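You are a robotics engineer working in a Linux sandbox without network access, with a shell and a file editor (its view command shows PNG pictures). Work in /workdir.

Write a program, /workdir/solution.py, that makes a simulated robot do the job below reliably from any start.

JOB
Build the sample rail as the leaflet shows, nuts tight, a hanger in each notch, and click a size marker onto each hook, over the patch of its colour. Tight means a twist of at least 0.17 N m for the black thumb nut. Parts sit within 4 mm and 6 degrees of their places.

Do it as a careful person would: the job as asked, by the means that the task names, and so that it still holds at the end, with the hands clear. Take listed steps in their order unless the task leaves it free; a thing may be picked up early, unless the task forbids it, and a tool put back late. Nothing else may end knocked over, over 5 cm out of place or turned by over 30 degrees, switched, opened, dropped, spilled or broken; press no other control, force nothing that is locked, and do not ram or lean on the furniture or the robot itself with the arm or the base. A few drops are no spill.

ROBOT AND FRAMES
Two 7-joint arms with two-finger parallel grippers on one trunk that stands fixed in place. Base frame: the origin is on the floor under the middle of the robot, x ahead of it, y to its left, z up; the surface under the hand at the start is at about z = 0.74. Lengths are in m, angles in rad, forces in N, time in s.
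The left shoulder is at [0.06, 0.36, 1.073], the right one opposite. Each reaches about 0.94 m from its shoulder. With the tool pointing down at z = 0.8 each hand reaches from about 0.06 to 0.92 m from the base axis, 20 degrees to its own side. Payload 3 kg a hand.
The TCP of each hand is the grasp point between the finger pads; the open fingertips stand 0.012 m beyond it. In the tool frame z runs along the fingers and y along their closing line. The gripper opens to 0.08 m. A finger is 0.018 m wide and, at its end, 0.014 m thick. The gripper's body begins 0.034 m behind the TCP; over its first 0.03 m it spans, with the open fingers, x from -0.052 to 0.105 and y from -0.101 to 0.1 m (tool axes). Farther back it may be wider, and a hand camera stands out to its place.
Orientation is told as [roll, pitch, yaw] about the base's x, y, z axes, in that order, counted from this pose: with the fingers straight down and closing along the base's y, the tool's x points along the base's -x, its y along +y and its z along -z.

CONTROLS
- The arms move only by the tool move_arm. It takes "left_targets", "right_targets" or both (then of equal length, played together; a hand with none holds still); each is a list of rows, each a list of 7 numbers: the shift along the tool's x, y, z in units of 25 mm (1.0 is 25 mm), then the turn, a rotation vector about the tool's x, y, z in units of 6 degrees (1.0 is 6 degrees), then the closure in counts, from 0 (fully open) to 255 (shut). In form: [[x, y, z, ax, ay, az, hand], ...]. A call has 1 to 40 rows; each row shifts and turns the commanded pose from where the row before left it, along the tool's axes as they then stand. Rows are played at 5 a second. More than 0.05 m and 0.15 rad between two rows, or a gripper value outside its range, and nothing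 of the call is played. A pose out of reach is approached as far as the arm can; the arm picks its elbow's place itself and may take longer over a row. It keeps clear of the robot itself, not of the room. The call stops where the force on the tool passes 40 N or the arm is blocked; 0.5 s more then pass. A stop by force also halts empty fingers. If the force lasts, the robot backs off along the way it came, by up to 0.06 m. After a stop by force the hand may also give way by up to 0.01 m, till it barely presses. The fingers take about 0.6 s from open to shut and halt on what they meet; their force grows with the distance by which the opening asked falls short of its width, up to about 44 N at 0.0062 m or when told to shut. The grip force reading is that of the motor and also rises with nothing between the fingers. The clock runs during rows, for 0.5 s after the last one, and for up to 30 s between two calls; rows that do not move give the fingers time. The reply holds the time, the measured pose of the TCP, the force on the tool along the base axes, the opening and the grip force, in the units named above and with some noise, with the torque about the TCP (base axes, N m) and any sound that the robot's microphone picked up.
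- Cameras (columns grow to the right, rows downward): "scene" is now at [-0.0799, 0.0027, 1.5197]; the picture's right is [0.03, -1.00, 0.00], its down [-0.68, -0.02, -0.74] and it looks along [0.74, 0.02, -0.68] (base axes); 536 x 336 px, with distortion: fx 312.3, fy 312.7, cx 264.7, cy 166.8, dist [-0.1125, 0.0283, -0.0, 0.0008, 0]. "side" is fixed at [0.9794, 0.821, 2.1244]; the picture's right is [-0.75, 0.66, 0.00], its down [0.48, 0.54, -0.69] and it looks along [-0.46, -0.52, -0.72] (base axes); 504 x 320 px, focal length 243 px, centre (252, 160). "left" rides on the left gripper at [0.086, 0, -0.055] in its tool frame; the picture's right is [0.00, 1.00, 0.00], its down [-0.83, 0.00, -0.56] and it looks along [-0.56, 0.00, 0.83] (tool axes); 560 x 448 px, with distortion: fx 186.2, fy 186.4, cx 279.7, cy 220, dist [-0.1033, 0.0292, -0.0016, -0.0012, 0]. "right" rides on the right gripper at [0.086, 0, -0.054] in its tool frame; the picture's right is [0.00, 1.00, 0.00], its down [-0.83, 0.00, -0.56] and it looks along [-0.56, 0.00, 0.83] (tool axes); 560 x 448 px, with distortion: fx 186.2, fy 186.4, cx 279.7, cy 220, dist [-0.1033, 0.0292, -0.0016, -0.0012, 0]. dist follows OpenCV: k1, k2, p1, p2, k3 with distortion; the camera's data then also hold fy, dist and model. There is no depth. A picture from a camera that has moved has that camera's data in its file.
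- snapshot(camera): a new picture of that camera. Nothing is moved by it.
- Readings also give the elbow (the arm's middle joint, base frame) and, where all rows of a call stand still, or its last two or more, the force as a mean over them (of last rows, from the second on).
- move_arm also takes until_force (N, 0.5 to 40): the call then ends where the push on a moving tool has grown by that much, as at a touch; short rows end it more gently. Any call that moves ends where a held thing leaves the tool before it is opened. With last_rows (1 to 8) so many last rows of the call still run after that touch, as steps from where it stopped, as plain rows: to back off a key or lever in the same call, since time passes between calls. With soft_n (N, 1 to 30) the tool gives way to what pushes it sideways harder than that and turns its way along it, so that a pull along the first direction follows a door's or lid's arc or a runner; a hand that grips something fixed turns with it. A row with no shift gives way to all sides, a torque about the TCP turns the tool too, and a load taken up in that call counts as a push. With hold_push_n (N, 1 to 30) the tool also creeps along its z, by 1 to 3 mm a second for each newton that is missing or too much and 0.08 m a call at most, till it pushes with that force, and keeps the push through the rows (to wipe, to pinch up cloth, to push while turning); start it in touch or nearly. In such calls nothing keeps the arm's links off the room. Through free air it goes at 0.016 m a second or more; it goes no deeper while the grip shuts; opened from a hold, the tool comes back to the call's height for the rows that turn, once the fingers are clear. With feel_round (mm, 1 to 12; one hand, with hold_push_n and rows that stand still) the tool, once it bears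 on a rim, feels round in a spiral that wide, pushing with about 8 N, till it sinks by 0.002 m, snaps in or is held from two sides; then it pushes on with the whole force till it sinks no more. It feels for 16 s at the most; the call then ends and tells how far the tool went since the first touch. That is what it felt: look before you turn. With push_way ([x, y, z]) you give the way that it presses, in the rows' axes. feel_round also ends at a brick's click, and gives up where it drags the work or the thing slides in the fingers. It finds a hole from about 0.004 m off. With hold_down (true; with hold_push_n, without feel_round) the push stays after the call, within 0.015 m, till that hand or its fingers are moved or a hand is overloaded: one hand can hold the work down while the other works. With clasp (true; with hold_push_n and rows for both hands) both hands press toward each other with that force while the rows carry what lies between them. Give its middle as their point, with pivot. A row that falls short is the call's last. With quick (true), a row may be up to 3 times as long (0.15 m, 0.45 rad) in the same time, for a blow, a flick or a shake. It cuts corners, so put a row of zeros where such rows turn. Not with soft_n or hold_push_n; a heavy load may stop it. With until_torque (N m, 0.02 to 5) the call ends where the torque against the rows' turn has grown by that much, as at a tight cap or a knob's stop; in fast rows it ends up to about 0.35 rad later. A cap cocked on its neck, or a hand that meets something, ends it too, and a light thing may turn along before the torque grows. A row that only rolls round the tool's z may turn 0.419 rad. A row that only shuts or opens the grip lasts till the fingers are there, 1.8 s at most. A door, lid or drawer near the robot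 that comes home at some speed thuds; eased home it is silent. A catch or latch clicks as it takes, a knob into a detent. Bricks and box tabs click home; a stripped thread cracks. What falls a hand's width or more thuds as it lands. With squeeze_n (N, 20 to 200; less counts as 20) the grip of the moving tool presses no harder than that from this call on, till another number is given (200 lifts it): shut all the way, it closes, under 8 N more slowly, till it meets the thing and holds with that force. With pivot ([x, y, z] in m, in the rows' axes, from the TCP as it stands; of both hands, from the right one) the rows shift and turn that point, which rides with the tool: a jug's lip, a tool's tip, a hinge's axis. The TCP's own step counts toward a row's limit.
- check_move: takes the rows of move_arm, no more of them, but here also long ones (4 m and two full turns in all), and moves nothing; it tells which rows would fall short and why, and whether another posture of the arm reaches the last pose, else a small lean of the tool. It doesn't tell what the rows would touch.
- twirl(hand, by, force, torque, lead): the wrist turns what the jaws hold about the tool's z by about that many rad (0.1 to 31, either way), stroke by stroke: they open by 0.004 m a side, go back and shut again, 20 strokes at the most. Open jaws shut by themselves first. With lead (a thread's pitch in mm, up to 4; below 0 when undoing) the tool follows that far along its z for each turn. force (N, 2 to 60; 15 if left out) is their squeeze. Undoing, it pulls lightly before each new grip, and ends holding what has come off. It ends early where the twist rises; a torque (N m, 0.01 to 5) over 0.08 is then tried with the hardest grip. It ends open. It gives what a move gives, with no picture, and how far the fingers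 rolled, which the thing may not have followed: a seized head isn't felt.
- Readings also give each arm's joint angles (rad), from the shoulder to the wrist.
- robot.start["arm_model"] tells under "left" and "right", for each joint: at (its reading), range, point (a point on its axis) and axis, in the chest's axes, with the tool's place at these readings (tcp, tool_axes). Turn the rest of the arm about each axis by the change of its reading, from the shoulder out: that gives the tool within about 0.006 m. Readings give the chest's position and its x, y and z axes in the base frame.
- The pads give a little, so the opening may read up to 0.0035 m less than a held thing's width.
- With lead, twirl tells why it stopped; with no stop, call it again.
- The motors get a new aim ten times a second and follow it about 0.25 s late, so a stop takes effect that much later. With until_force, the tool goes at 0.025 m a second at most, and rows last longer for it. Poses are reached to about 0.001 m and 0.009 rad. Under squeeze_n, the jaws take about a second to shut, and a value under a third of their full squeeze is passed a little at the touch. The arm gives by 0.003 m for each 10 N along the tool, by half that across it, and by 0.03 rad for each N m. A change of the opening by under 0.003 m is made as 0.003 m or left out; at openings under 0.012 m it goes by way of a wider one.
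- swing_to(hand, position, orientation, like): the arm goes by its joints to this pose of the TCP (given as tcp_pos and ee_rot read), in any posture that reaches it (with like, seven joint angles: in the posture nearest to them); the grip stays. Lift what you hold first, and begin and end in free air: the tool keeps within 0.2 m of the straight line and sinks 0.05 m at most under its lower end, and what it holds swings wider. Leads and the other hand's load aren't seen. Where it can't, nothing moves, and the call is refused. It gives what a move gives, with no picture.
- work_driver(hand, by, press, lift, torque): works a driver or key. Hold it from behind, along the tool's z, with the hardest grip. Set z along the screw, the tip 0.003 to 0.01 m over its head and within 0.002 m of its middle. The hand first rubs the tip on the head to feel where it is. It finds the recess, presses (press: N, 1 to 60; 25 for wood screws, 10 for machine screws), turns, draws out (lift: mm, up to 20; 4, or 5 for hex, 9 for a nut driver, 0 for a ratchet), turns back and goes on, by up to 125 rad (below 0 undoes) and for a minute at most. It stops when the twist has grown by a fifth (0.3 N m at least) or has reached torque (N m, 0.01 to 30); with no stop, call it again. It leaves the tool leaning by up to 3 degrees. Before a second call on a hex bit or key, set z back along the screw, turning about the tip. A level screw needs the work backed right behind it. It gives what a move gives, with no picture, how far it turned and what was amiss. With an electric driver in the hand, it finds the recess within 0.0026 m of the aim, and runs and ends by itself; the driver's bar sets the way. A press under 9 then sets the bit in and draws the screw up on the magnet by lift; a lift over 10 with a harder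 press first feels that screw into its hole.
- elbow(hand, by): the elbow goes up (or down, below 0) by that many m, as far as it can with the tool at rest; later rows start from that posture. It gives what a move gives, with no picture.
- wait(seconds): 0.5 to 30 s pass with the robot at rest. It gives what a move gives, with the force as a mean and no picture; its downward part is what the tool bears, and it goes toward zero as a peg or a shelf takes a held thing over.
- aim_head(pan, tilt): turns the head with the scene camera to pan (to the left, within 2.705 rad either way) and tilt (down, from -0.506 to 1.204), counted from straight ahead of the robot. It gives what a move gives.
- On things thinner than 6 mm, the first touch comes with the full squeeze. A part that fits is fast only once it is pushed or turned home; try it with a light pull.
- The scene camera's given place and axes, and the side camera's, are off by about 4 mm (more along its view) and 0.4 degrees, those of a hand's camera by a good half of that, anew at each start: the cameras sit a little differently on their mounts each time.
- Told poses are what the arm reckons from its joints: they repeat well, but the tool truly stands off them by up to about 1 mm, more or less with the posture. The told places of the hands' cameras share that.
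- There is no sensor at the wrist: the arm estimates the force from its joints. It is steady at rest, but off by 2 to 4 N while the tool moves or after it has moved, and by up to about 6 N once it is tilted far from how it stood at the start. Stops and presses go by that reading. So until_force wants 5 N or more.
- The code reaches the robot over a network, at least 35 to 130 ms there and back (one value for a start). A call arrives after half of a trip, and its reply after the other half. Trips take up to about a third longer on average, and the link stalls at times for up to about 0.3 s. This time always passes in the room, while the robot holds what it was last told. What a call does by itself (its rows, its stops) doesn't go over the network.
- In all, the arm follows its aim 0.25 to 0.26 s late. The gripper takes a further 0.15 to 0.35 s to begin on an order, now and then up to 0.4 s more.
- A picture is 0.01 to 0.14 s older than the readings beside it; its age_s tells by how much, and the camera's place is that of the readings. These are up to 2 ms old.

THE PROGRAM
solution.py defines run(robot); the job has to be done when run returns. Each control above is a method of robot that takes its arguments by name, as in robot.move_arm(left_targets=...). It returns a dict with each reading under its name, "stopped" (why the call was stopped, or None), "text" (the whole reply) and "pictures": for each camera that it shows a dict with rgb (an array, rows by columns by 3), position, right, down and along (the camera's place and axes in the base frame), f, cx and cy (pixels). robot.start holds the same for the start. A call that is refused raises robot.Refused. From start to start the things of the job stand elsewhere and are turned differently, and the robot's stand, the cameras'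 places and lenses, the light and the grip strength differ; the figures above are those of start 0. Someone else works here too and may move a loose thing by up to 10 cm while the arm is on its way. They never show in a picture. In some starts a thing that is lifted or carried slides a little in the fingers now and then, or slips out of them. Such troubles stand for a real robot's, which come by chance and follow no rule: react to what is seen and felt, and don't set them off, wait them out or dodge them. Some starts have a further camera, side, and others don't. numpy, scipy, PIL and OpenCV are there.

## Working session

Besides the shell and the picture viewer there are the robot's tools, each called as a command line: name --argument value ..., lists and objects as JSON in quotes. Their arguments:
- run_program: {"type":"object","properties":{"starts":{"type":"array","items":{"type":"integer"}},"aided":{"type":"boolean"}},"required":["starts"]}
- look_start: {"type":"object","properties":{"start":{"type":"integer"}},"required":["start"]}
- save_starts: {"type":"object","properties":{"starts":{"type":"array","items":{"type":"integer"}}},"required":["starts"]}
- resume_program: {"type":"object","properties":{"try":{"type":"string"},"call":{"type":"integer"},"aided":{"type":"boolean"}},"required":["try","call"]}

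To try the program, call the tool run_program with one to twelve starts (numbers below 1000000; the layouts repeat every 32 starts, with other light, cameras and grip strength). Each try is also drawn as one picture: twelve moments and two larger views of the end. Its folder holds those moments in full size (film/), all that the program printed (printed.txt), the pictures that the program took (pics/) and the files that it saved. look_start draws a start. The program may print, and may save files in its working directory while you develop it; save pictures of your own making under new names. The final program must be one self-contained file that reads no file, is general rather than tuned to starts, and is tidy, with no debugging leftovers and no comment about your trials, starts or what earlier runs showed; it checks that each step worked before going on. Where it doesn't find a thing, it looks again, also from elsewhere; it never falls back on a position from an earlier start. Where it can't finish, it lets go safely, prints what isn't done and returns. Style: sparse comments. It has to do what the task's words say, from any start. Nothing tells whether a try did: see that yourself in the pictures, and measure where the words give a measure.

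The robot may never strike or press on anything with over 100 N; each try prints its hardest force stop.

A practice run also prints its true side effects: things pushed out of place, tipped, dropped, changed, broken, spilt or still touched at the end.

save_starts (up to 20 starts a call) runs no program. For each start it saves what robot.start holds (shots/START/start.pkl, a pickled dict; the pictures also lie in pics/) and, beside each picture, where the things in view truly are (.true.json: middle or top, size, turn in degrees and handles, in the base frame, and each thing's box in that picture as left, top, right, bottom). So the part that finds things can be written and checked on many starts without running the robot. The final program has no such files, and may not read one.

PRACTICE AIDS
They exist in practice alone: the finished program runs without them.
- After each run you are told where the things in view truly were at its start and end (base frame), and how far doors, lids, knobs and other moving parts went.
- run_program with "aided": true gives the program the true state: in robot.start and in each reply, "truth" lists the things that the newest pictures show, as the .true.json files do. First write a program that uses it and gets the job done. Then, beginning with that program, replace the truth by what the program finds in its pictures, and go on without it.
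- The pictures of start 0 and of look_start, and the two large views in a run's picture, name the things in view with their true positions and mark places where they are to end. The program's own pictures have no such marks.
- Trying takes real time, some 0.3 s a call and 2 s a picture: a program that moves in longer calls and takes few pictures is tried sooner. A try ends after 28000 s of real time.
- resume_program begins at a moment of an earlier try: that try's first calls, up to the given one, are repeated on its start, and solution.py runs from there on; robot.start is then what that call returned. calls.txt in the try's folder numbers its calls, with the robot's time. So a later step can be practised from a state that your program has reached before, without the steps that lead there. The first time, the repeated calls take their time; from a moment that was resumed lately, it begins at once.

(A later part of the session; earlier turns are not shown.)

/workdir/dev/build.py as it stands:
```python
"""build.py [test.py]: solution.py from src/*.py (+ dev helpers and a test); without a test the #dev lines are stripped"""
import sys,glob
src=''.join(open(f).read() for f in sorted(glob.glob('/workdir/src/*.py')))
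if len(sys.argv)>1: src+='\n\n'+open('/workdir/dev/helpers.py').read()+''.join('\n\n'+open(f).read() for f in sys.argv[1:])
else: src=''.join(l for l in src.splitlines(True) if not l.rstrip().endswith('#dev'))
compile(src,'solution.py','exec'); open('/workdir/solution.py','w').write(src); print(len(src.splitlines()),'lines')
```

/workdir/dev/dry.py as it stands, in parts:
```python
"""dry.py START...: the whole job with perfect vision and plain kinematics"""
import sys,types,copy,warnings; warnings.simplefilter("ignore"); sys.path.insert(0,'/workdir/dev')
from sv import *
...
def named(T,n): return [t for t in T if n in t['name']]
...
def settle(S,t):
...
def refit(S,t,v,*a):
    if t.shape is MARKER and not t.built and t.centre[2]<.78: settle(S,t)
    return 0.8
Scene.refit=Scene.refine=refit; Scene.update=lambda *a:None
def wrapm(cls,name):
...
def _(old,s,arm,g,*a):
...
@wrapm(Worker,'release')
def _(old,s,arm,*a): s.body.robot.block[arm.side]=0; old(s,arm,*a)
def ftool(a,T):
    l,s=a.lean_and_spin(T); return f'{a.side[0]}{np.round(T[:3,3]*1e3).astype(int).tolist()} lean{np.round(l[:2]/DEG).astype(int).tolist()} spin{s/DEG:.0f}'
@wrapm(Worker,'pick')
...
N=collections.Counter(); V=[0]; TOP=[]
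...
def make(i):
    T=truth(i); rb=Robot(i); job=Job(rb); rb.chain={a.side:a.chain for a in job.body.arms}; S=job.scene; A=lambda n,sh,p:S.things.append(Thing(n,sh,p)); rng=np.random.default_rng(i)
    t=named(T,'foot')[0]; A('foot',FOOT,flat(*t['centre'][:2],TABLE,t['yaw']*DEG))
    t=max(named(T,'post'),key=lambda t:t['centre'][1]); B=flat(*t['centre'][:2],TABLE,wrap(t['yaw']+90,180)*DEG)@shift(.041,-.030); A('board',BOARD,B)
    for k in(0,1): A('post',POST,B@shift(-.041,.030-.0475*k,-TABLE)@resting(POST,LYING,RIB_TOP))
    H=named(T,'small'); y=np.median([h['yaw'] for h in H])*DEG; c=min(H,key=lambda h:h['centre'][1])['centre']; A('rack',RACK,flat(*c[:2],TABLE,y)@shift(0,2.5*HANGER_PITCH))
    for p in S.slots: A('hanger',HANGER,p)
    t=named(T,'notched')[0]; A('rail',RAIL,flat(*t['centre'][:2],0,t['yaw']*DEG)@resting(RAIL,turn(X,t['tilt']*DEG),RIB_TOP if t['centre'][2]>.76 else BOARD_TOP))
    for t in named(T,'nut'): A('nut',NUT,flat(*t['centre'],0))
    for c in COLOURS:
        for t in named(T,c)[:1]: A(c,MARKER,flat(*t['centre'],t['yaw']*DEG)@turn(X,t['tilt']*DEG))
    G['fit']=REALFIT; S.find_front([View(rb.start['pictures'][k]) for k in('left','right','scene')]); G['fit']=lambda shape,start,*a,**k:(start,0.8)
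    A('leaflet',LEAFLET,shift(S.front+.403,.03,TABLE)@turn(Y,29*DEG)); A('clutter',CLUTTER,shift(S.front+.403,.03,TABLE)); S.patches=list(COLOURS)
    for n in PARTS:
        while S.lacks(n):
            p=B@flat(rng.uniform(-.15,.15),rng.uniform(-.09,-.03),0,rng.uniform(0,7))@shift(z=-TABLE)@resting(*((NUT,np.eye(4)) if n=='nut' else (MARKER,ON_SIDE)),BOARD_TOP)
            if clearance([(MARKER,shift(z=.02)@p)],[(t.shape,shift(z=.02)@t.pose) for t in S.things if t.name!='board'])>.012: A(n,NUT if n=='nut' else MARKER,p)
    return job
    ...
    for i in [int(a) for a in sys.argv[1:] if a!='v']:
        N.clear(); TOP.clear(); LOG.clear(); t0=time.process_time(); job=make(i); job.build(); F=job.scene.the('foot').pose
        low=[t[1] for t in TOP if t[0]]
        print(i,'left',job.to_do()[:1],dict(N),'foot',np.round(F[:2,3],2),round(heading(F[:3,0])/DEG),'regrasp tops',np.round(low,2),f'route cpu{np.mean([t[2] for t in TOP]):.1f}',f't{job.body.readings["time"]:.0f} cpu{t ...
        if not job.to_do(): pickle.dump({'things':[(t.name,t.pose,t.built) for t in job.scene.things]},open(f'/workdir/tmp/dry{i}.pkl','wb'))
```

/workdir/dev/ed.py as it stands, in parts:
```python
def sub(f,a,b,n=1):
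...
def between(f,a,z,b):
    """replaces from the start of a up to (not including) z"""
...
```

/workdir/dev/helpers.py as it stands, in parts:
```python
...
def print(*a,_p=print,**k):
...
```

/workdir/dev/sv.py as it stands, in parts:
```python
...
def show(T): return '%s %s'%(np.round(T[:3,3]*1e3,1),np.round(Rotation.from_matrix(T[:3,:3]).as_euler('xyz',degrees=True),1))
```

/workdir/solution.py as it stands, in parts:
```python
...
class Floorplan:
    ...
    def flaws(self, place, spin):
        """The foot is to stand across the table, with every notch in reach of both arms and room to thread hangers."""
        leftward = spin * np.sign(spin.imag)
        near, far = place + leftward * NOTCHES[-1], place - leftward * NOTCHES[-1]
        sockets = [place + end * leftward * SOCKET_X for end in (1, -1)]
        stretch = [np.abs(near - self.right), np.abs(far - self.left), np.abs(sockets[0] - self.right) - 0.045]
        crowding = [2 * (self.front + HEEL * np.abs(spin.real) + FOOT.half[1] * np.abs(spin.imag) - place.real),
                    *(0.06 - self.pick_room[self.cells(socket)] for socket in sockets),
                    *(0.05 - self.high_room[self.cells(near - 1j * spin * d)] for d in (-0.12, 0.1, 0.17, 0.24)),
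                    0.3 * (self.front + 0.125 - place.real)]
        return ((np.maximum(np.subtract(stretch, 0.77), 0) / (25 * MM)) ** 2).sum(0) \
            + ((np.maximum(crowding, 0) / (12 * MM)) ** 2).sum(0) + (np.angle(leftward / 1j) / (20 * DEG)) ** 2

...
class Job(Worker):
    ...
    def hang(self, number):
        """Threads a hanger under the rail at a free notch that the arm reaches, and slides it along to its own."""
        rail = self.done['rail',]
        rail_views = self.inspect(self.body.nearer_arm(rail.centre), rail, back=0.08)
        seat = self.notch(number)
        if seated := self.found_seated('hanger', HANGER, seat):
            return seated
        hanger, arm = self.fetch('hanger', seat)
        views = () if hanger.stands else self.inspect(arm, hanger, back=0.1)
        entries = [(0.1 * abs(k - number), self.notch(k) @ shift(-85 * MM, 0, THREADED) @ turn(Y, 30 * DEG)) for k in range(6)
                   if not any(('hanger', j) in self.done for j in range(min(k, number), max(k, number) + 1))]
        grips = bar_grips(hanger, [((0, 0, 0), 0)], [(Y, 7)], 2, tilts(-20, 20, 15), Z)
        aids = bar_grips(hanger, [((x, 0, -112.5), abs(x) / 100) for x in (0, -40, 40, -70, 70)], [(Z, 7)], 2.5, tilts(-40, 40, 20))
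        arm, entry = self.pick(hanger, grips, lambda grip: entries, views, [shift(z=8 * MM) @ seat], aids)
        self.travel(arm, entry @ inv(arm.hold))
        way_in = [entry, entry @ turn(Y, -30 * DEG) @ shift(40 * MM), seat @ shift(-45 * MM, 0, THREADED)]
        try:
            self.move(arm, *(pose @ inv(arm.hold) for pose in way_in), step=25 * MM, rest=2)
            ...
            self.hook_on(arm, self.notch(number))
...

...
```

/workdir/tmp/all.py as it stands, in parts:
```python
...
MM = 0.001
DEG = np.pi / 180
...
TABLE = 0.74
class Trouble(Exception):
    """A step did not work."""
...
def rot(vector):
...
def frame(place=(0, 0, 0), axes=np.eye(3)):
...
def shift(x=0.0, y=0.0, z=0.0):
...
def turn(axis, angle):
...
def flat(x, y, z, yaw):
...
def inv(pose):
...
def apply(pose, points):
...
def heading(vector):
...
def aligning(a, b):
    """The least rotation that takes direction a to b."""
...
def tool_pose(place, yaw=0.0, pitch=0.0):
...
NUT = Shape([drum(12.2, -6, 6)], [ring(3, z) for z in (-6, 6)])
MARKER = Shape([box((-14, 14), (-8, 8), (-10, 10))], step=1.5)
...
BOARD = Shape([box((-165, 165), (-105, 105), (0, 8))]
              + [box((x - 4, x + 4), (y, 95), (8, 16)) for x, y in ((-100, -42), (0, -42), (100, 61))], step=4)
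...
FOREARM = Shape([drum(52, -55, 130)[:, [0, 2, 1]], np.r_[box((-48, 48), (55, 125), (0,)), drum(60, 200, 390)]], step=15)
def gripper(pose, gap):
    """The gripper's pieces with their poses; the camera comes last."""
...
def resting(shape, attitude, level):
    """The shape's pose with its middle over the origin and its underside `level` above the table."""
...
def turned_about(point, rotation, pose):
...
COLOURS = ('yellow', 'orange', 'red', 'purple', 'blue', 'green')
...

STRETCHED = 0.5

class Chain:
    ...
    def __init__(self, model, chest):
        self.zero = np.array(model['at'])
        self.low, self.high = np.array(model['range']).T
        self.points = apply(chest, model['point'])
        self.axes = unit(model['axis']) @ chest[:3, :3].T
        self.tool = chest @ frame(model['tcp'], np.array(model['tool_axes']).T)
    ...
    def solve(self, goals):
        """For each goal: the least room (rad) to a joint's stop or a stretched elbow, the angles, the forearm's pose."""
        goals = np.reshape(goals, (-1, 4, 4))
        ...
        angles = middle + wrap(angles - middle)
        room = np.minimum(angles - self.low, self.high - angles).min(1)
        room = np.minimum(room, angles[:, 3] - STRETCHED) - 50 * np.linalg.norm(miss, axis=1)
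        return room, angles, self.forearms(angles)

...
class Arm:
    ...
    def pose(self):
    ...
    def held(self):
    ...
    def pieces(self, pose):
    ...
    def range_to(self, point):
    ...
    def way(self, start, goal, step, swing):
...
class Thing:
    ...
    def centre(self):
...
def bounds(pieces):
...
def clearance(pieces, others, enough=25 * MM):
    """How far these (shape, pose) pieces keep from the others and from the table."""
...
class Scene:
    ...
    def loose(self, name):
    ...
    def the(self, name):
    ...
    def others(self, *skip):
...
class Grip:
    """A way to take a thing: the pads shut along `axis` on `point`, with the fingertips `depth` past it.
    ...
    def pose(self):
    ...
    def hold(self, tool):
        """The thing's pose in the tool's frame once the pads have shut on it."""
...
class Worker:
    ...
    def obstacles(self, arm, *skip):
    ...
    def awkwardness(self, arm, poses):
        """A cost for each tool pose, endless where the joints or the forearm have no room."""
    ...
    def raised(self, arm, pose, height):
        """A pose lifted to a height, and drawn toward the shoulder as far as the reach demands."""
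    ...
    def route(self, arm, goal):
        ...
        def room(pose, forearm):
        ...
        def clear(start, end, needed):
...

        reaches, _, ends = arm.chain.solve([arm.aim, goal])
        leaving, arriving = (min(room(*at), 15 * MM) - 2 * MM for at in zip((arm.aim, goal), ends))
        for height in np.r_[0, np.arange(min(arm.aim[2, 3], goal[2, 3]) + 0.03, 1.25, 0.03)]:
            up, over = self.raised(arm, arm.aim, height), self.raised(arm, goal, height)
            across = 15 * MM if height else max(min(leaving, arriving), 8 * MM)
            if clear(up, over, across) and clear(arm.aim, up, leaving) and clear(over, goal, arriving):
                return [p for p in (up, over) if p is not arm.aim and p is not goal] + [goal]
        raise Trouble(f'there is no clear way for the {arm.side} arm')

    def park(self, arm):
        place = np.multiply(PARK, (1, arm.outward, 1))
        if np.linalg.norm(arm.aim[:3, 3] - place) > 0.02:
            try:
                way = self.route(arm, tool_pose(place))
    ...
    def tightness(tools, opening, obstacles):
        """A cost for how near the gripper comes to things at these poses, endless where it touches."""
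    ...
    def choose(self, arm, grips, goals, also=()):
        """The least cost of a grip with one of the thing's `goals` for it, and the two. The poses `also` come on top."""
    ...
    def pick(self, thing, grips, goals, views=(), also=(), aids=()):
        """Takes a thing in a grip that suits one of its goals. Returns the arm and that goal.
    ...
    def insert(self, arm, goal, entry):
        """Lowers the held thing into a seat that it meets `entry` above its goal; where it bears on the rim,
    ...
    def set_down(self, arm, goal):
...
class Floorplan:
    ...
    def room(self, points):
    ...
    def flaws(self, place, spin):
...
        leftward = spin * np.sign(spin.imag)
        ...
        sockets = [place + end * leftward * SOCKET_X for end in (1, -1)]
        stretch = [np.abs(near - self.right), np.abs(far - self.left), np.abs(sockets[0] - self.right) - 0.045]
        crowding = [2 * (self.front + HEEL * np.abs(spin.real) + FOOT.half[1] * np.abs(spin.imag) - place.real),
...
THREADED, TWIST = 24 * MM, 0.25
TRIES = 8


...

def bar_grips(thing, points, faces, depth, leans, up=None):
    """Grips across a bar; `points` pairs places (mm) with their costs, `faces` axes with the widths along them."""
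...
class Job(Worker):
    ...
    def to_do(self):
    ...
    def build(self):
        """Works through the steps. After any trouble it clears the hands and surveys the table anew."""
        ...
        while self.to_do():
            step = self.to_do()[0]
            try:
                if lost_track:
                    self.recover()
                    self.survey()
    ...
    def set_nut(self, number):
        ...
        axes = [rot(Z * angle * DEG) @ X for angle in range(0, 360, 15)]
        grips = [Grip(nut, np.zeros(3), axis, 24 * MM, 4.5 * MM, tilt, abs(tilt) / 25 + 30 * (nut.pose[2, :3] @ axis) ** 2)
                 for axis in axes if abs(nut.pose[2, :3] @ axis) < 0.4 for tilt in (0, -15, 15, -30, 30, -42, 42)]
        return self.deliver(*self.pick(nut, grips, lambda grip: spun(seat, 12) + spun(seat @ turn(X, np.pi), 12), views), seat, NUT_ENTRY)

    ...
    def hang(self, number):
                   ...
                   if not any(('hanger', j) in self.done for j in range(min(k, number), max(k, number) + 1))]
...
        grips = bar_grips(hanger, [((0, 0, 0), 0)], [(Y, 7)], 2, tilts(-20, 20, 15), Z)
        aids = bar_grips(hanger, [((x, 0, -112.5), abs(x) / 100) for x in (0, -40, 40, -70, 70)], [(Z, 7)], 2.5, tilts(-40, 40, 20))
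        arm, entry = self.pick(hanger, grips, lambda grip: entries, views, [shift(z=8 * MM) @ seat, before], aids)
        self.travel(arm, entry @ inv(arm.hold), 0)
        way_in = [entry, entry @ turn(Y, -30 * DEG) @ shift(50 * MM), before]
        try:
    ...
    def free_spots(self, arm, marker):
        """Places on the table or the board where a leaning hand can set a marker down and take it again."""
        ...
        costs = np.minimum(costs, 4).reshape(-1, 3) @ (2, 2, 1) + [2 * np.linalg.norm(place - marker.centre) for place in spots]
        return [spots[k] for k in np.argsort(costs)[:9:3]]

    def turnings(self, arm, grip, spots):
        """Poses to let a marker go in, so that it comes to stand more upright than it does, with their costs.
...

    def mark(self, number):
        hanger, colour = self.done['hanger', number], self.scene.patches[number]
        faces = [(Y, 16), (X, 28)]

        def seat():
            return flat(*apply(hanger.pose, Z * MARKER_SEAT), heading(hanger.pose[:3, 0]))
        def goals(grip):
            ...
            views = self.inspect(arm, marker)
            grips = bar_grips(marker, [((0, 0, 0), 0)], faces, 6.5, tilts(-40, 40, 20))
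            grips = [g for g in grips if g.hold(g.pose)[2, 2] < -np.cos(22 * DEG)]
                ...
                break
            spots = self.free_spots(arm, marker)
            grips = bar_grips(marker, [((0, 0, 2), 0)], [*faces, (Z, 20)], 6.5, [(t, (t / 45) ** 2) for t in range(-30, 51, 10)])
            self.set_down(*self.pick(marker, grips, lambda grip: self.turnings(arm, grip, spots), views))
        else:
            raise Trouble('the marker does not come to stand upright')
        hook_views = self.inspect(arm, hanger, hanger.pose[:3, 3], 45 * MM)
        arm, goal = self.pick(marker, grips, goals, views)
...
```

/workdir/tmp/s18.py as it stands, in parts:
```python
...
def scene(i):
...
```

```bash
cd /workdir && pkill -f dev/dry.py; python - <<'EOF'
import sys; sys.path.insert(0,'/workdir/dev')
from ed import *
sub('p',''', 0.5 * (self.front - (place - 0.24j * spin).real)]''',''']''')
sub('p','''(np.angle(leftward / 1j) / (20 * DEG)) ** 2''','''(np.angle(leftward / 1j) / (12 * DEG)) ** 2 \\
            + 14 * (spin.imag < 0)''')
sub('p','''"""The foot is to stand across the table, with every notch in reach of both arms and room over the table
        to thread hangers."""''','''"""The foot is to stand across the table, with every notch in reach of both arms and room to thread hangers;
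        best with the patches at the back, so that this room lies over the table."""''')
sub('j','[shift(z=8 * MM) @ seat], aids)','[shift(z=8 * MM) @ seat, before], aids)')
sub('j','''seat @ shift(-45 * MM, 0, THREADED)]''','before]')
sub('j','''        grips = bar_grips(hanger, [((0, 0, 0), 0)]''','''        before = seat @ shift(-35 * MM, 0, THREADED)
        grips = bar_grips(hanger, [((0, 0, 0), 0)]''')
sub('j','shift(40 * MM), before','shift(50 * MM), before')
EOF
cat > tmp/d3.py <<'EOF'
import sys; sys.path.insert(0,'/workdir/dev')
from dry import *
for i,c in((7,'orange'),(8,'purple'),(9,'orange'),(11,'red'),(26,'yellow'),(27,'nut')):
    job=make(i); S=job.scene
    for m in S.loose(c):
        print(i,c,show(m.pose),'in board',np.round(apply(inv(S.the('board').pose),m.centre)*1e3),'near',[(t.name,round(d*1e3)) for t in S.things if t is not m and (d:=clearance([(m.shape,shift(z=.033)@m.pose)],[(t.shape,shift(z=.03)@t.pose)]))<.025], 'range',round(job.body.arms[1].range_to(m.centre),3))
EOF
python tmp/d3.py
```

```text
7 orange [ 578. -376.  753.] [78. -0. 47.] in board [-176.  -96.   13.] near [('board', 0), ('green', 15)] range 0.519
8 purple [ 649. -395.  753.] [101.  -0.  52.] in board [-105. -115.   13.] near [('board', 0)] range 0.59
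9 orange [ 587. -323.  753.] [ 83.   0. 153.] in board [-173.  -64.   13.] near [('board', -1)] range 0.529
11 red [ 777. -494.  753.] [  81.    0. -122.] in board [  33. -117.   13.] near [('board', 0), ('blue', 12)] range 0.73
26 yellow [ 801. -447.  752.] [ 76.   0. 146.] in board [  34. -118.   12.] near [('board', 1), ('blue', 23)] range 0.746
27 nut [ 837. -243.  754.] [0. 0. 0.] in board [83. 37. 14.] near [('board', 3), ('post', 19), ('rail', 24)] range 0.786
27 nut [ 875. -395.  748.] [0. 0. 0.] in board [ 121. -115.    8.] near [('board', -2), ('blue', 25), ('green', 24)] range 0.816
```

```bash
cd /workdir && python - <<'EOF'
import sys; sys.path.insert(0,'/workdir/dev')
from ed import *
sub('dev/dry.py',"    if t.shape is MARKER and not t.built and t.centre[2]<.78: settle(S,t)\n","")
sub('dev/dry.py',"def _(old,s,arm,*a): s.body.robot.block[arm.side]=0; old(s,arm,*a)","""def _(old,s,arm,*a):
    s.body.robot.block[arm.side]=0; t=arm.held; old(s,arm,*a)
    if t.shape is MARKER and t.centre[2]<.78: settle(s.scene,t)""")
sub('dev/dry.py',"for t in named(T,'nut'): A('nut',NUT,flat(*t['centre'],0))","""def lean(t,sh,p):
        c=[turned_about(p[:3,3],rot(a*(t['tilt']%90 if t['tilt']%90<45 else 90-t['tilt']%90)*DEG),p) for a in (B[:3,:3]@rot(Z*k*np.pi/4)@X for k in range(8))]
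        return max(c,key=lambda q:clearance([(sh,shift(z=.03)@q)],[(BOARD,shift(z=.03)@B)]))
    for t in named(T,'nut'): A('nut',NUT,lean(t,NUT,flat(*t['centre'],0)))""")
sub('dev/dry.py',"flat(*t['centre'],t['yaw']*DEG)@turn(X,t['tilt']*DEG))","lean(t,MARKER,flat(*t['centre'],t['yaw']*DEG)@turn(X,np.round(t['tilt']/90)*np.pi/2)))")
sub('dev/dry.py',"N.clear(); TOP","N.clear(); TOP") 
sub('dev/dry.py',"dict(N),'foot'","'n',N['foot'],sum(N.values())-N['foot'],'foot'")
sub('dev/dry.py',"""'regrasp tops',np.round(low,2),f'route cpu{np.mean([t[2] for t in TOP]):.1f}',""","""'top',round(max(low,default=0),2),""")
sub('dev/dry.py',"LOG[:3]","LOG[:1]")
EOF
cat > dev/dryall.sh <<'EOF'
#!/bin/bash
# dryall.sh STARTS: two at a time
cd /workdir; printf '%s\n' "$@" | OMP_NUM_THREADS=1 OPENBLAS_NUM_THREADS=1 xargs -P2 -n4 python dev/dry.py 2>&1 | uniq | cut -c1-170
EOF
chmod +x dev/dryall.sh; dev/dryall.sh $(seq 0 31) > tmp/o1.txt; cat tmp/o1.txt
```

```text
Still running in the background as job /tmp/bash_jobs.1000/bdbc27865143 (pid 5300).
```

```bash
cd /workdir && cat tmp/o1.txt
```

```text
nut 1 - no grip on the nut will do
nut 2 - no grip on the nut will do
4 left [('nut', 2)] n 5 4 foot [ 0.66 -0.05] 84 top 0 t386 cpu16 []
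0 left [] n 6 23 foot [0.71 0.06] 123 top 0.82 t923 cpu42 []
1 left [] n 11 20 foot [0.66 0.03] 93 top 0.82 t926 cpu43 []
marker 0 - there is no clear way for the right arm
marker 1 - there is no clear way for the right arm
5 left [] n 15 25 foot [0.66 0.1 ] 95 top 0.85 t1193 cpu70 []
6 left [] n 2 23 foot [0.67 0.05] 94 top 0.8 t837 cpu31 []
2 left [] n 15 22 foot [0.69 0.01] 93 top 0.94 t1062 cpu60 []
7 left [] n 2 22 foot [0.67 0.02] 96 top 0.82 t834 cpu32 []
3 left [] n 7 24 foot [0.69 0.02] 98 top 0.81 t978 cpu39 []
8 left [] n 6 24 foot [0.67 0.02] 90 top 0.82 t951 cpu38 []
9 left [] n 5 24 foot [0.67 0.05] 95 top 0.82 t911 cpu36 []
12 left [] n 11 25 foot [0.65 0.07] 103 top 0.82 t1070 cpu54 []
post 2 - there is no clear way for the right arm
13 left [] n 4 22 foot [0.67 0.03] 97 top 0.82 t870 cpu33 []
10 left [] n 12 27 foot [ 0.65 -0.04] 85 top 0.82 t1173 cpu61 []
14 left [] n 3 25 foot [ 0.65 -0.04] 94 top 0.82 t947 cpu36 []
11 left [] n 12 25 foot [ 0.65 -0.03] 96 top 0.82 t1120 cpu58 []
15 left [] n 10 20 foot [0.66 0.08] 101 top 0.8 t900 cpu40 []
post 2 - there is no clear way for the right arm
16 left [] n 2 26 foot [ 0.67 -0.06] 85 top 0.82 t999 cpu37 []
20 left [] n 8 22 foot [0.64 0.05] 85 top 0.82 t930 cpu42 []
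hanger 0 - no grip on the hanger will do
17 left [] n 11 23 foot [ 0.66 -0.06] 84 top 0.82 t1082 cpu50 []
21 left [] n 11 24 foot [0.67 0.02] 96 top 0.82 t1019 cpu53 []
22 left [] n 5 24 foot [0.62 0.12] 93 top 0.82 t907 cpu43 []
18 left [] n 14 24 foot [0.67 0.03] 95 top 0.82 t1121 cpu62 []
23 left [] n 4 20 foot [ 0.65 -0.05] 97 top 0.82 t837 cpu31 []
19 left [] n 2 22 foot [ 0.65 -0.05] 81 top 0.82 t861 cpu32 []
24 left [] n 2 23 foot [ 0.67 -0.01] 88 top 0.82 t892 cpu32 []
marker 1 - no grip on the orange will do
25 left [('marker', 1)] n 1 14 foot [0.65 0.01] 86 top 0.82 t593 cpu20 []
28 left [] n 11 25 foot [ 0.66 -0.05] 84 top 0.85 t1106 cpu53 []
post 2 - there is no clear way for the right arm
26 left [] n 10 25 foot [ 0.66 -0.01] 96 top 0.81 t1127 cpu46 []
29 left [] n 13 20 foot [0.67 0.04] 91 top 0.82 t973 cpu47 []
nut 1 - no grip on the nut will do
nut 2 - no grip on the nut will do
27 left [('nut', 2)] n 6 4 foot [0.65 0.05] 101 top 0 t407 cpu17 []
marker 4 - no grip on the blue will do
30 left [('marker', 4)] n 6 17 foot [0.67 0.01] 89 top 0.82 t772 cpu29 []
31 left [] n 4 26 foot [0.67 0.02] 91 top 0.82 t940 cpu36 []
```

```bash
cd /workdir && cat >> dev/dry.py <<'EOF'
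def why(s,thing,grips,goals,also=()):
    S=s.scene; print(' why',thing.name,show(thing.pose),len(grips)); C=collections.Counter()
    for arm in s.body.arms:
        aw=s.awkwardness(arm,[g.pose for g in grips]) if grips else []
        for g,a in zip(grips,aw):
            if a==np.inf: C[arm.side,'pick reach']+=1; continue
            c=[(clearance(gripper(g.pose,g.opening),[(t.shape,t.pose)]),t.name) for t in S.things if t is not thing]; c=min(c)
            if c[0]<-.0005: C[arm.side,'pick hits','table' if clearance(gripper(g.pose,g.opening),[(NUT,shift(z=3))])<=c[0] else c[1]]+=1; C['best']=max(C.get('best',-99),round(c[0]*1e3,1)); continue
            T=[p@inv(g.hold(g.pose)) for _,p in goals(g)]
            if not T: C[arm.side,'no goals']+=1; continue
            w=s.awkwardness(arm,T)
            C[arm.side,'goal reach' if w.min()==np.inf else 'goal tight' if min(s.tightness([t],g.opening,S.others(thing)) for t,x in zip(T,w) if x<np.inf)==np.inf else 'other']+=1
    print('  ',dict(C))
def explain():
    @wrapm(Worker,'pick')
    def _(old,s,t,grips,goals,views=(),also=(),aids=()):
        try: return old(s,t,grips,goals,views,also,aids)
        except Trouble as e:
            if 'no grip' in str(e): why(s,t,grips,goals,also)
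            raise
    @wrapm(Worker,'route')
    def _(old,s,arm,goal):
        try: return old(s,arm,goal)
        except Trouble:
            print(' route',arm.held and arm.held.name,ftool(arm,arm.aim),'->',ftool(arm,goal)); O=s.obstacles(arm)
            for h in(0.95,1.04,1.13):
                up,over=s.raised(arm,arm.aim,h),s.raised(arm,goal,h)
                for nm,a,b in(('up',arm.aim,up),('across',up,over),('down',over,goal)):
                    P=arm.way(a,b,.015,.1); r,q,f=arm.chain.solve(P)
                    print('   ',h,nm,f'room{r.min():.2f} jump{np.abs(np.diff(q,axis=0)).max(initial=0):.1f} tool{min(clearance(arm.pieces(p),O) for p in P)*1e3:.0f} fore{min(clearance([(FOREARM,x)],O) for x in f)*1e3:.0f}',end=';')
                print()
            raise
EOF
cat > tmp/d4.py <<'EOF'
import sys; sys.path.insert(0,'/workdir/dev')
from dry import *
explain(); G['TRIES']=1
for i in map(int,sys.argv[1:]): print('--',i); make(i).build()
EOF
(python tmp/d4.py 4 27 25 30 13 > tmp/o1.txt 2>&1 &); python tmp/d4.py 16 26 17 5 > tmp/o2.txt 2>&1; sleep 15; cat tmp/o1.txt tmp/o2.txt | cut -c1-250
```

```text
-- 4
 why nut [ 830. -489.  748.] [-14.4 -15.4   2. ] 168
   {('left', 'pick reach'): 168, ('right', 'pick hits', 'table'): 18, 'best': np.float64(-1.1), ('right', 'pick hits', 'board'): 70, ('right', 'pick hits', 'red'): 1, ('right', 'pick reach'): 71, ('right', 'pick hits', 'green'): 2, ('right', 'pick hi
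nut 1 - no grip on the nut will do
-- 27
 why nut [ 875. -395.  748.] [-14.4 -14.    1.8] 168
   {('left', 'pick reach'): 168, ('right', 'pick hits', 'table'): 17, 'best': np.float64(-1.1), ('right', 'pick hits', 'board'): 51, ('right', 'pick hits', 'red'): 5, ('right', 'pick reach'): 92, ('right', 'pick hits', 'green'): 3}
nut 1 - no grip on the nut will do
-- 25
 why orange [ 926. -372.  754.] [115.9  -8.1 106.1] 36
   {('left', 'pick reach'): 36, ('right', 'pick reach'): 36}
marker 1 - no grip on the orange will do
-- 30
 why blue [ 886.5 -322.   756. ] [90.   0.  -0.5] 36
   {('left', 'pick reach'): 36, ('right', 'pick reach'): 29, ('right', 'pick hits', 'green'): 7, 'best': np.float64(-4.6)}
marker 4 - no grip on the blue will do
-- 13
 route post r[721, -299, 797] lean[-1, 20] spin3 -> r[643, 172, 894] lean[9, -69] spin7
    0.95 up room0.79 jump0.0 tool25 fore25;    0.95 across room-0.28 jump6.2 tool-8 fore25;    0.95 down room-0.26 jump6.2 tool20 fore25;
    1.04 up room0.63 jump0.0 tool25 fore25;    1.04 across room-0.04 jump0.1 tool25 fore25;    1.04 down room-0.28 jump6.3 tool20 fore25;
    1.13 up room0.28 jump0.1 tool25 fore25;    1.13 across room0.20 jump0.1 tool25 fore25;    1.13 down room-0.28 jump6.3 tool20 fore25;
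post 2 - there is no clear way for the right arm
-- 16
 route post r[785, -374, 796] lean[0, -10] spin-1 -> r[674, 93, 945] lean[-9, -100] spin-5
    0.95 up room0.92 jump0.0 tool25 fore25;    0.95 across room0.11 jump5.4 tool-6 fore25;    0.95 down room0.12 jump0.0 tool20 fore25;
    1.04 up room0.92 jump0.0 tool25 fore25;    1.04 across room-0.28 jump6.2 tool15 fore25;    1.04 down room-0.03 jump0.1 tool20 fore25;
    1.13 up room0.85 jump0.0 tool25 fore25;    1.13 across room-0.27 jump6.3 tool25 fore25;    1.13 down room-0.18 jump0.1 tool20 fore25;
post 2 - there is no clear way for the right arm
-- 26
 route post r[734, -343, 797] lean[1, 20] spin-3 -> r[639, 138, 894] lean[7, -70] spin6
    0.95 up room0.72 jump0.0 tool25 fore25;    0.95 across room-0.21 jump6.1 tool-8 fore25;    0.95 down room-0.25 jump0.4 tool20 fore25;
    1.04 up room0.55 jump0.0 tool25 fore25;    1.04 across room-0.10 jump0.1 tool25 fore25;    1.04 down room-0.27 jump6.2 tool20 fore25;
    1.13 up room0.36 jump0.1 tool25 fore25;    1.13 across room0.14 jump0.1 tool25 fore25;    1.13 down room-0.27 jump6.2 tool20 fore25;
post 2 - there is no clear way for the right arm
-- 17
 why hanger [815. 161. 864.] [ 0.  0. 10.] 10
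   {('left', 'pick reach'): 4, ('left', 'other'): 6, ('right', 'pick reach'): 10}
hanger 0 - no grip on the hanger will do
-- 5
 route None r[673, -3, 968] lean[0, 0] spin-5 -> r[668, -117, 809] lean[8, -6] spin52
    0.95 up room0.98 jump0.0 tool21 fore25;    0.95 across room1.02 jump0.1 tool10 fore25;    0.95 down room1.02 jump0.0 tool8 fore25;
    1.04 up room0.88 jump0.0 tool25 fore25;    1.04 across room0.93 jump0.1 tool25 fore25;    1.04 down room1.02 jump0.0 tool7 fore25;
    1.13 up room0.67 jump0.0 tool25 fore25;    1.13 across room0.73 jump0.1 tool25 fore25;    1.13 down room1.02 jump0.0 tool7 fore25;
marker 0 - there is no clear way for the right arm
```

```bash
cd /workdir && python - <<'EOF'
import sys; sys.path.insert(0,'/workdir/dev')
from ed import *
sub('a','''        room = np.minimum(room, angles[:, 3] - STRETCHED) - 50''','''        room = np.min([room, angles[:, 3] - STRETCHED, angles[:, 5]], axis=0) - 50''')
sub('a','''"""For each goal: the least room (rad) to a joint's stop or a stretched elbow, the angles, the forearm's pose."""''','''"""For each goal: the least room (rad) to a stop or a straight elbow or wrist, the angles, the forearm's pose."""''')
between('h','''        reaches, _, ends = arm.chain.solve([arm.aim, goal])''','''    def park(self''','''        reaches, _, ends = arm.chain.solve([arm.aim, goal])
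        for margin, back in ((15 * MM, 0), (7 * MM, 0), (7 * MM, 0.06)):
            leaving, arriving = (min(room(*at), margin) - 2 * MM for at in zip((arm.aim, goal), ends))
            first, last = arm.aim @ shift(z=-back), goal @ shift(z=-back)
            for height in np.r_[0, np.arange(min(first[2, 3], last[2, 3]) + 0.03, 1.25, 0.03)]:
                way = [arm.aim, first, self.raised(arm, first, height), self.raised(arm, last, height), last, goal]
                needs = (leaving, leaving, 15 * MM if height else max(min(leaving, arriving), 8 * MM), arriving, arriving)
                legs = [leg for leg in zip(way, way[1:], needs) if not np.allclose(*leg[:2])]
                if all(clear(*leg) for leg in sorted(legs, key=lambda leg: -leg[2])):
                    return [end for _, end, _ in legs] or [goal]
        raise Trouble(f'there is no clear way for the {arm.side} arm')

''')
sub('p','''stretch = [np.abs(near - self.right), np.abs(far - self.left), np.abs''','''stretch = [np.abs(near - self.right) - 0.025, np.abs(far - 0.035j * spin - self.left), np.abs''')
sub('j','''        grips = [Grip(nut, np.zeros(3), axis, 24 * MM, 4.5 * MM, tilt, abs(tilt) / 25 + 30 * (nut.pose[2, :3] @ axis) ** 2)
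                 for axis in axes if abs(nut.pose[2, :3] @ axis) < 0.4 for tilt in (0, -15, 15, -30, 30, -42, 42)]
''','''        grips = [Grip(nut, np.zeros(3), axis, 24 * MM, depth * MM, tilt, cost + abs(tilt) / 25 + 30 * (nut.pose[2, :3] @ axis) ** 2)
                 for axis in axes if abs(nut.pose[2, :3] @ axis) < 0.4 for tilt in (0, -15, 15, -30, 30, -42, 42)
                 for depth, cost in ((4.5, 0), (1.5, 2), (-1, 4))]
''')
sub('j','''            grips = bar_grips(marker, [((0, 0, 2), 0)], [*faces, (Z, 20)], 6.5, [(t, (t / 45) ** 2) for t in range(-30, 51, 10)])
''','''            grips = [grip for depth in (6.5, 2.5) for grip in bar_grips(
                marker, [((0, 0, 2), 3 - depth / 2.2)], [*faces, (Z, 20)], depth, [(t, (t / 45) ** 2) for t in range(-30, 51, 10)])]
''')
sub('j','''            step = self.to_do()[0]
''','''            step = self.to_do()[0]
            if step[0] == 'marker':
                step = min((s for s in self.to_do() if s[0] == 'marker'), key=lambda s: troubles[s] // 2)
''')
EOF
cat > tmp/d5.py <<'EOF'
import sys; sys.path.insert(0,'/workdir/dev')
from dry import *
job=make(25); a=job.body.arms[1]
for z in(.757,):
  for lean in(0,10,20,30,35,40,45,50):
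    R=np.arange(.76,.93,.002); P=[tool_pose((.06+r,-.36,z),0,-lean*DEG) for r in R]; room,q,_=a.chain.solve(P); k=np.flatnonzero(room>.04)
    print(z,lean,R[k[-1]] if len(k) else None,q[k[-1]].round(2) if len(k) else '')
EOF
python tmp/d5.py; dev/dryall.sh 4 27 13 16 26 17 5 30
```

```text
0.757 0 0.798 [0.   1.41 0.   0.57 0.   1.16 0.  ]
0.757 10 0.8300000000000001 [0.   1.45 0.   0.55 0.   0.97 0.  ]
0.757 20 0.8560000000000001 [ 0.    1.48  0.    0.55 -0.    0.76  0.  ]
0.757 30 0.8740000000000001 [ 0.    1.49 -0.    0.61 -0.    0.51  0.  ]
0.757 35 0.8820000000000001 [ 0.    1.55 -0.    0.55 -0.    0.43  0.  ]
0.757 40 0.8860000000000001 [ 0.    1.56 -0.    0.58 -0.    0.31  0.  ]
0.757 45 0.8880000000000001 [ 0.    1.57 -0.    0.59 -0.    0.19  0.  ]
0.757 50 0.8880000000000001 [ 0.    1.6  -0.    0.59 -0.    0.07  0.  ]
4 left [] n 5 24 foot [ 0.64 -0.02] 98 top 0.82 t945 cpu40 []
26 left [] n 10 26 foot [0.65 0.01] 96 top 0.82 t1069 cpu48 []
marker 4 - the marker does not come to stand upright
27 left [('marker', 4)] n 5 39 foot [0.64 0.03] 100 top 0.82 t1245 cpu61 []
hanger 0 - no grip on the hanger will do
marker 4 - the marker does not come to stand upright
17 left [] n 9 33 foot [ 0.64 -0.06] 84 top 0.82 t1268 cpu63 []
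13 left [] n 4 21 foot [0.66 0.03] 94 top 0.82 t821 cpu31 []
16 left [] n 2 25 foot [ 0.65 -0.05] 78 top 0.94 t962 cpu38 []
5 left [] n 13 25 foot [0.67 0.09] 92 top 1.0 t1089 cpu60 []
marker 4 - no grip on the blue will do
marker 5 - no grip on the green will do
marker 4 - no grip on the blue will do
30 left [('marker', 4)] n 6 17 foot [0.67 0.04] 93 top 0.82 t826 cpu31 []
```

```bash
cd /workdir && (python dev/dry.py v 27 > tmp/o1.txt &); python dev/dry.py v 17 > tmp/o2.txt; sleep 5; for f in tmp/o1.txt tmp/o2.txt; do grep -v carry $f | grep -A7 -m1 "== marker 4" | cut -c1-170; tail -1 $f; done; grep -v carry tmp/o2.txt | grep -A4 -m1 "== hanger 0"
```

```text
== marker 4
  picked blue [-1. -0. -0.] tilt20 r[889, -346, 793] lean[-6, -19] spin163 -> r[702, -305, 770] lean[-1, 15] spin5 cpu0.6
  picked blue [-1. -0. -0.] tilt0 r[703, -305, 790] lean[0, 0] spin5 -> r[702, -305, 766] lean[0, 0] spin5 cpu0.9
  picked blue [-1. -0. -0.] tilt0 r[702, -305, 790] lean[0, 0] spin5 -> r[702, -305, 766] lean[0, 0] spin5 cpu0.9
  picked blue [-1. -0. -0.] tilt0 r[702, -305, 790] lean[0, 0] spin5 -> r[702, -305, 766] lean[0, 0] spin5 cpu0.9
  picked blue [-1. -0. -0.] tilt0 r[702, -305, 790] lean[0, 0] spin5 -> r[702, -305, 766] lean[0, 0] spin5 cpu0.9
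  picked blue [-1. -0. -0.] tilt0 r[702, -305, 790] lean[0, 0] spin5 -> r[702, -305, 766] lean[0, 0] spin5 cpu0.9
marker 4 - the marker does not come to stand upright
27 left [('marker', 4)] n 5 39 foot [0.64 0.03] 100 top 0.82 t1245 cpu64 []
== marker 4
  picked blue [-1. -0. -0.] tilt0 r[607, -454, 790] lean[0, 0] spin-28 -> r[683, -455, 766] lean[0, 0] spin-9 cpu0.9
  picked blue [-1. -0. -0.] tilt0 r[683, -455, 790] lean[0, 0] spin-9 -> r[683, -455, 766] lean[0, 0] spin-9 cpu0.9
  picked blue [-1. -0. -0.] tilt0 r[683, -455, 790] lean[0, 0] spin-9 -> r[683, -455, 766] lean[0, 0] spin-9 cpu0.9
  picked blue [-1. -0. -0.] tilt0 r[683, -455, 790] lean[0, 0] spin-9 -> r[683, -455, 766] lean[0, 0] spin-9 cpu0.9
  picked blue [-1. -0. -0.] tilt0 r[683, -455, 790] lean[0, 0] spin-9 -> r[683, -455, 766] lean[0, 0] spin-9 cpu0.9
  picked blue [-1. -0. -0.] tilt0 r[683, -455, 790] lean[0, 0] spin-9 -> r[683, -455, 766] lean[0, 0] spin-9 cpu0.9
marker 4 - the marker does not come to stand upright
17 left [] n 9 33 foot [ 0.64 -0.06] 84 top 0.82 t1268 cpu66 []
== hanger 0
hanger 0 - no grip on the hanger will do
== hanger 0
hanger 0 - no grip on the hanger will do
== hanger 0
```

```bash
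cd /workdir && cat > tmp/d6.py <<'EOF'
import sys; sys.path.insert(0,'/workdir/dev')
from dry import *
n=[0]
@wrapm(Worker,'pick')
def _(old,s,t,grips,goals,*a,**k):
    if t.name=='blue':
        n[0]+=1
        if n[0]==2:
            arm=s.body.arms[1]; spots=s.free_spots(arm,t); print(show(t.pose),np.round(spots,3).tolist())
            why(s,t,[g for g in grips if any(c<20 for c,_ in goals(g))],lambda g:[o for o in goals(g) if o[0]<20])
            print([(round(g.tilt/DEG),round(g.depth*1e3),g.axis[0]) for g in grips if any(c<20 for c,_ in goals(g))])
            print([(x.name,np.round(x.centre*1e3).astype(int).tolist()) for x in s.scene.things if x.name in COLOURS+('board','foot')],show(s.scene.the('board').pose)); sys.exit()
    return old(s,t,grips,goals,*a,**k)
make(int(sys.argv[1])).build()
EOF
python tmp/d6.py 27 & python tmp/d6.py 17 | tail -5; wait
```

```text
[ 704.7 -304.7  756. ] [ 90.    0.  -85.1] [[0.702, -0.305, 0.748], [0.727, -0.355, 0.748], [0.627, -0.355, 0.748]]
 why blue [ 704.7 -304.7  756. ] [ 90.    0.  -85.1] 8
   {('left', 'pick reach'): 8, ('right', 'pick reach'): 8}
[(-30, 7, np.float64(-1.0)), (-20, 7, np.float64(-1.0)), (40, 7, np.float64(1.0)), (50, 7, np.float64(1.0)), (-30, 2, np.float64(-1.0)), (-20, 2, np.float64(-1.0)), (40, 2, np.float64(1.0)), (50, 2, np.float64(1.0))]
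[('foot', [642, 26, 760]), ('board', [754, -280, 748]), ('yellow', [661, -73, 939]), ('orange', [653, -33, 939]), ('red', [646, 6, 939]), ('purple', [639, 45, 939]), ('blue', [705, -305, 756]), ('green', [841, -343, 756])] [ 754. -280.  740.] [0. 0. 0.]
[ 685.1 -455.3  756. ] [ 90.    0.  -98.7] [[0.683, -0.455, 0.748], [0.708, -0.405, 0.748], [0.808, -0.43, 0.748]]
 why blue [ 685.1 -455.3  756. ] [ 90.    0.  -98.7] 8
   {('left', 'pick reach'): 8, ('right', 'pick reach'): 8}
[(-30, 7, np.float64(-1.0)), (-20, 7, np.float64(-1.0)), (40, 7, np.float64(1.0)), (50, 7, np.float64(1.0)), (-30, 2, np.float64(-1.0)), (-20, 2, np.float64(-1.0)), (40, 2, np.float64(1.0)), (50, 2, np.float64(1.0))]
[('foot', [637, -62, 760]), ('board', [754, -380, 748]), ('yellow', [627, -161, 939]), ('orange', [631, -121, 939]), ('red', [635, -82, 939]), ('purple', [639, -42, 939]), ('blue', [685, -455, 756]), ('green', [880, -421, 756])] [ 754. -380.  740.] [0. 0. 0.]
```

```bash
cd /workdir && sed -i 's|^            print(\[(round(g.tilt.*|            [print(ftool(arm,g.pose),(r:=arm.chain.solve([g.pose]))[0].round(2),r[1].round(2),[(x.name,round(c*1e3)) for x in s.scene.things if (c:=clearance([(FOREARM,r[2][0])],[(x.shape,x.pose)],.04))<.04]) for g in grips if g.depth>.005 and any(c<20 for c,_ in goals(g))]|' tmp/d6.py; python tmp/d6.py 27 | sed -n 4,7p & python tmp/d6.py 17 | tail -5 | head -4; wait
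```

```text
r[703, -305, 765] lean[3, -30] spin5 [-0.24] [[ 0.09  0.76  0.    2.09  0.   -0.24 -0.  ]] []
r[703, -305, 764] lean[2, -20] spin5 [0.03] [[ 0.09  0.73  0.    2.03  0.    0.03 -0.  ]] []
r[703, -305, 765] lean[3, -40] spin185 [-0.5] [[ 0.07  0.82  0.03  2.12  0.03 -0.5  -3.18]] []
r[703, -305, 765] lean[4, -50] spin185 [-0.75] [[ 0.04  0.91  0.06  2.1   0.03 -0.75 -3.2 ]] [('foot', 37), ('board', 37), ('post', 37), ('post', 37), ('rack', 37), ('hanger', 37), ('hanger', 37), ('hanger', 37), ('hanger', 37), ('hanger', 37), ('hanger', 37), ('rail', 37), ('nut', 37), ('nut', 37), ('yellow', 37), ('orange', 37), ('red', 37), ('purple', 37), ('leaflet', 37), ('clutter', 37), ('blue', 37), ('green', 37)]
r[683, -455, 765] lean[-5, -30] spin-9 [-0.27] [[-0.15  0.74  0.    2.15  0.   -0.27 -0.  ]] []
r[683, -455, 764] lean[-3, -20] spin-9 [0.] [[-0.15  0.7   0.    2.09  0.    0.   -0.  ]] []
r[683, -455, 765] lean[-6, -40] spin171 [-0.53] [[-0.17  0.81  0.03  2.17  0.03 -0.53 -3.18]] []
r[683, -455, 765] lean[-8, -49] spin171 [-0.78] [[-0.2   0.9   0.06  2.15  0.03 -0.78 -3.2 ]] [('foot', 36), ('board', 36), ('post', 36), ('post', 36), ('rack', 36), ('hanger', 36), ('hanger', 36), ('hanger', 36), ('hanger', 36), ('hanger', 36), ('hanger', 36), ('rail', 36), ('nut', 36), ('nut', 36), ('yellow', 36), ('orange', 36), ('red', 36), ('purple', 36), ('leaflet', 36), ('clutter', 36), ('blue', 36), ('green', 36)]
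```

```bash
cd /workdir && python - <<'EOF'
import sys; sys.path.insert(0,'/workdir/dev')
from ed import *
sub('a','angles[:, 3] - STRETCHED, angles[:, 5]], axis=0)','angles[:, 3] - STRETCHED, angles[:, 5] - BENT_BACK, 2.3 - np.abs(angles[:, 4])], axis=0)')
sub('a','''        room = np.minimum(angles - self.low, self.high - angles).min(1)
        room = np.min([room, angles[:, 3] - STRETCHED, angles[:, 5] - BENT_BACK, 2.3 - np.abs(angles[:, 4])], axis=0) - 50 * np.linalg.norm(miss, axis=1)
''','''        room = np.minimum(angles - self.low, self.high - angles).min(1) - 50 * np.linalg.norm(miss, axis=1)
''')
sub('a','''        self.low, self.high = np.array(model['range']).T
''','''        self.low, self.high = np.array(model['range']).T
        self.low[3:6], self.high[4] = (STRETCHED, -WRIST_ROLL, BENT_BACK), WRIST_ROLL
''')
sub('a','STRETCHED = 0.5','STRETCHED, WRIST_ROLL, BENT_BACK = 0.5, 2.3, -0.35')
sub('a',"to a stop or a straight elbow or wrist,","left to a joint,")
between('j','''            spots = self.free_spots(arm, marker)''','''        else:
            raise Trouble('the marker does not come''','''            self.turn_up(arm, marker, views)
''')
between('j','''    def turnings(self''','''    def mark(self''','''    def turnings(self, grip, spots, most_left):
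        """Poses to let a marker go in, so that at most so many quarter turns are left to stand it up, with their costs."""
        hold, attitudes = grip.hold(grip.pose), []
        for tilt in range(-30, 51, 5):
            tool = tool_pose((0, 0, 0), 0, tilt * DEG)
            topple = np.arccos(np.abs((tool @ hold)[2, :3]).max().clip(0, 1)) / DEG
            if topple < 26 and turns_left(tool @ hold) <= most_left:
                lowest = bounds([(MARKER, tool @ hold), *gripper(tool, grip.opening)[:2]])[:, 0, 2]
                fall = (lowest[0] - lowest.min()) / (3 * MM)
                attitudes.append(((topple / 15) ** 2 + (tilt / 50) ** 2 + fall ** 2, shift(z=1 * MM - lowest.min()) @ tool @ hold))
        yaw = heading(grip.pose[:3, 1]) - 90 * DEG
        return [(cost + 0.1 * rank + 0.3 * spin ** 2, flat(*spot, yaw + spin) @ attitude)
                for cost, attitude in sorted(attitudes, key=lambda a: a[0])[:2]
                for rank, spot in enumerate(spots) for spin in np.arange(-180, 180, 30) * DEG]

    def turn_up(self, arm, marker, views):
        """Gives a marker a quarter turn toward upright, or else moves it to where the next step can be done."""
        def grips(depths=(6.5, 2.5)):
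            return [grip for depth in depths for grip in bar_grips(marker, [((0, 0, 2), 3 - depth / 2.2)], MARKER_FACES, depth,
                                                                   [(t, (t / 45) ** 2) for t in range(-30, 51, 10)])]

        def upward(grip):
            return self.turnings(grip, spots, left - 1)

        def level(grip):
            return [(cost + ((heading(pose[:3, 2]) - facing) > 0), pose) for cost, pose in self.turnings(grip, spots[:1], left)]

        spots, left = self.free_spots(arm, marker), turns_left(marker.pose)
        if any(self.choose(hand, grips(), upward)[1] for hand in self.body.arms):
            return self.set_down(*self.pick(marker, grips(), upward, views))
        lying, places = marker.pose, []
        up = max([*lying[:3, :3].T, *-lying[:3, :3].T], key=lambda axis: axis[2])
        for spot, yaw in itertools.product(spots, range(0, 360, 45)):
            marker.pose = flat(*spot[:2], 0, yaw * DEG) @ resting(MARKER, frame(axes=aligning(up, Z) @ lying[:3, :3]), spot[2] - TABLE)
            cost = self.choose(arm, grips([6.5]), upward)[0] if left else 0
            if cost < np.inf:
                places.append((cost, marker.pose))
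            if yaw == 315 and len(places) > 3:
                break
        marker.pose = lying
        return self.set_down(*self.pick(marker, grips(), lambda grip: places, views))

''')
between('j','''        def level(grip):''','''        spots, left =''','')
sub('j','''        faces = [(Y, 16), (X, 28)]

''','\n')
sub('j','''[((0, 0, 0), 0)], faces, 6.5''','''[((0, 0, 0), 0)], MARKER_FACES[:2], 6.5''')
sub('j','''TRIES = 8
''','''MARKER_FACES = [(Y, 16), (X, 28), (Z, 20)]
TRIES = 8
''')
sub('j','''def bar_grips(''','''def turns_left(pose):
    """How many quarter turns it takes to stand a marker upright."""
    return 1 if np.abs(pose[2, :3]).argmax() < 2 else 0 if pose[2, 2] > 0 else 2


def bar_grips(''')
sub('j','np.argsort(costs)[:9:3]]','np.argsort(costs)[:15:3]]')
EOF
dev/dryall.sh 27 13 16 26 17 5 9 12
```

```text
27 left [] n 5 24 foot [0.64 0.03] 100 top 0.82 t918 cpu52 []
hanger 0 - no grip on the hanger will do
17 left [] n 9 23 foot [ 0.64 -0.06] 84 top 0.82 t1045 cpu56 []
13 left [] n 4 21 foot [0.66 0.03] 94 top 0.82 t823 cpu37 []
5 left [] n 13 25 foot [0.67 0.09] 92 top 0.82 t1076 cpu74 []
16 left [] n 2 25 foot [ 0.65 -0.05] 78 top 0.94 t952 cpu52 []
9 left [] n 5 24 foot [0.67 0.05] 95 top 0.82 t905 cpu52 []
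26 left [] n 10 24 foot [0.65 0.01] 96 top 0.82 t1029 cpu66 ['unreach right [0.634 0.159 0.929] -0.26']
12 left [] n 11 24 foot [0.65 0.07] 103 top 0.82 t1053 cpu66 []
```

```bash
cd /workdir && python dev/build.py tests/all.py && python dev/smoke.py 40 2>&1 | tail -4 | cut -c1-150; grep -c . tmp/smoke/log.txt; head -12 tmp/smoke/log.txt | cut -c1-160; python -m pyflakes solution.py 2>&1 | head; df -h /workdir | tail -1
```

```text
1975 lines
    raise Trouble(f'{name} was refused: {refusal}') from refusal
<run_path>.Trouble: move_arm was refused: enough


44
15#15p5 survey 0.548 foot[762, 80, 759] leaf[1040, 35, 870] boar[753, -281, 748] rack[732, 361, 744] hang[735, 273, 813] hang[734, 309, 813] hang[734, 345, 812]
16#16p5 == foot cpu34 [0.1, 0.1]
16#16p5  plan 0.3 [(1, 0, 42), (1, 138, 0), (1, 0, -56), (1, -72, 0), (1, 0, -14), (-1, 0, -25)]
19#19p6   refine 1 s0.76  foot [761, 81, 760] err[-0.6, 0.7, 0.5] y147.4 t0.0 /y147 t0
23#23p6 !! foot - the foot is not between the pads
37#37p11 survey 0.548 foot[761, 81, 760] leaf[1040, 35, 870] boar[753, -281, 748] rack[732, 361, 744] hang[735, 273, 813] hang[734, 309, 813] hang[734, 345, 812
38#38p11 == foot cpu68 [0.1, 0.1]
38#38p11  plan 0.4 [(1, 0, 42), (1, 138, 0), (1, 0, -56), (1, -84, 0), (1, 0, -18), (-1, 0, -28)]
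40#40p11 !! foot - snapshot was refused: enough
40#40p11 !! foot - move_arm was refused: enough
40#40p11 !! foot - move_arm was refused: enough
40#40p11 !! foot - move_arm was refused: enough
python3.13: No module named pyflakes
/dev/vda        252G  2.9G   79G   4% /
```

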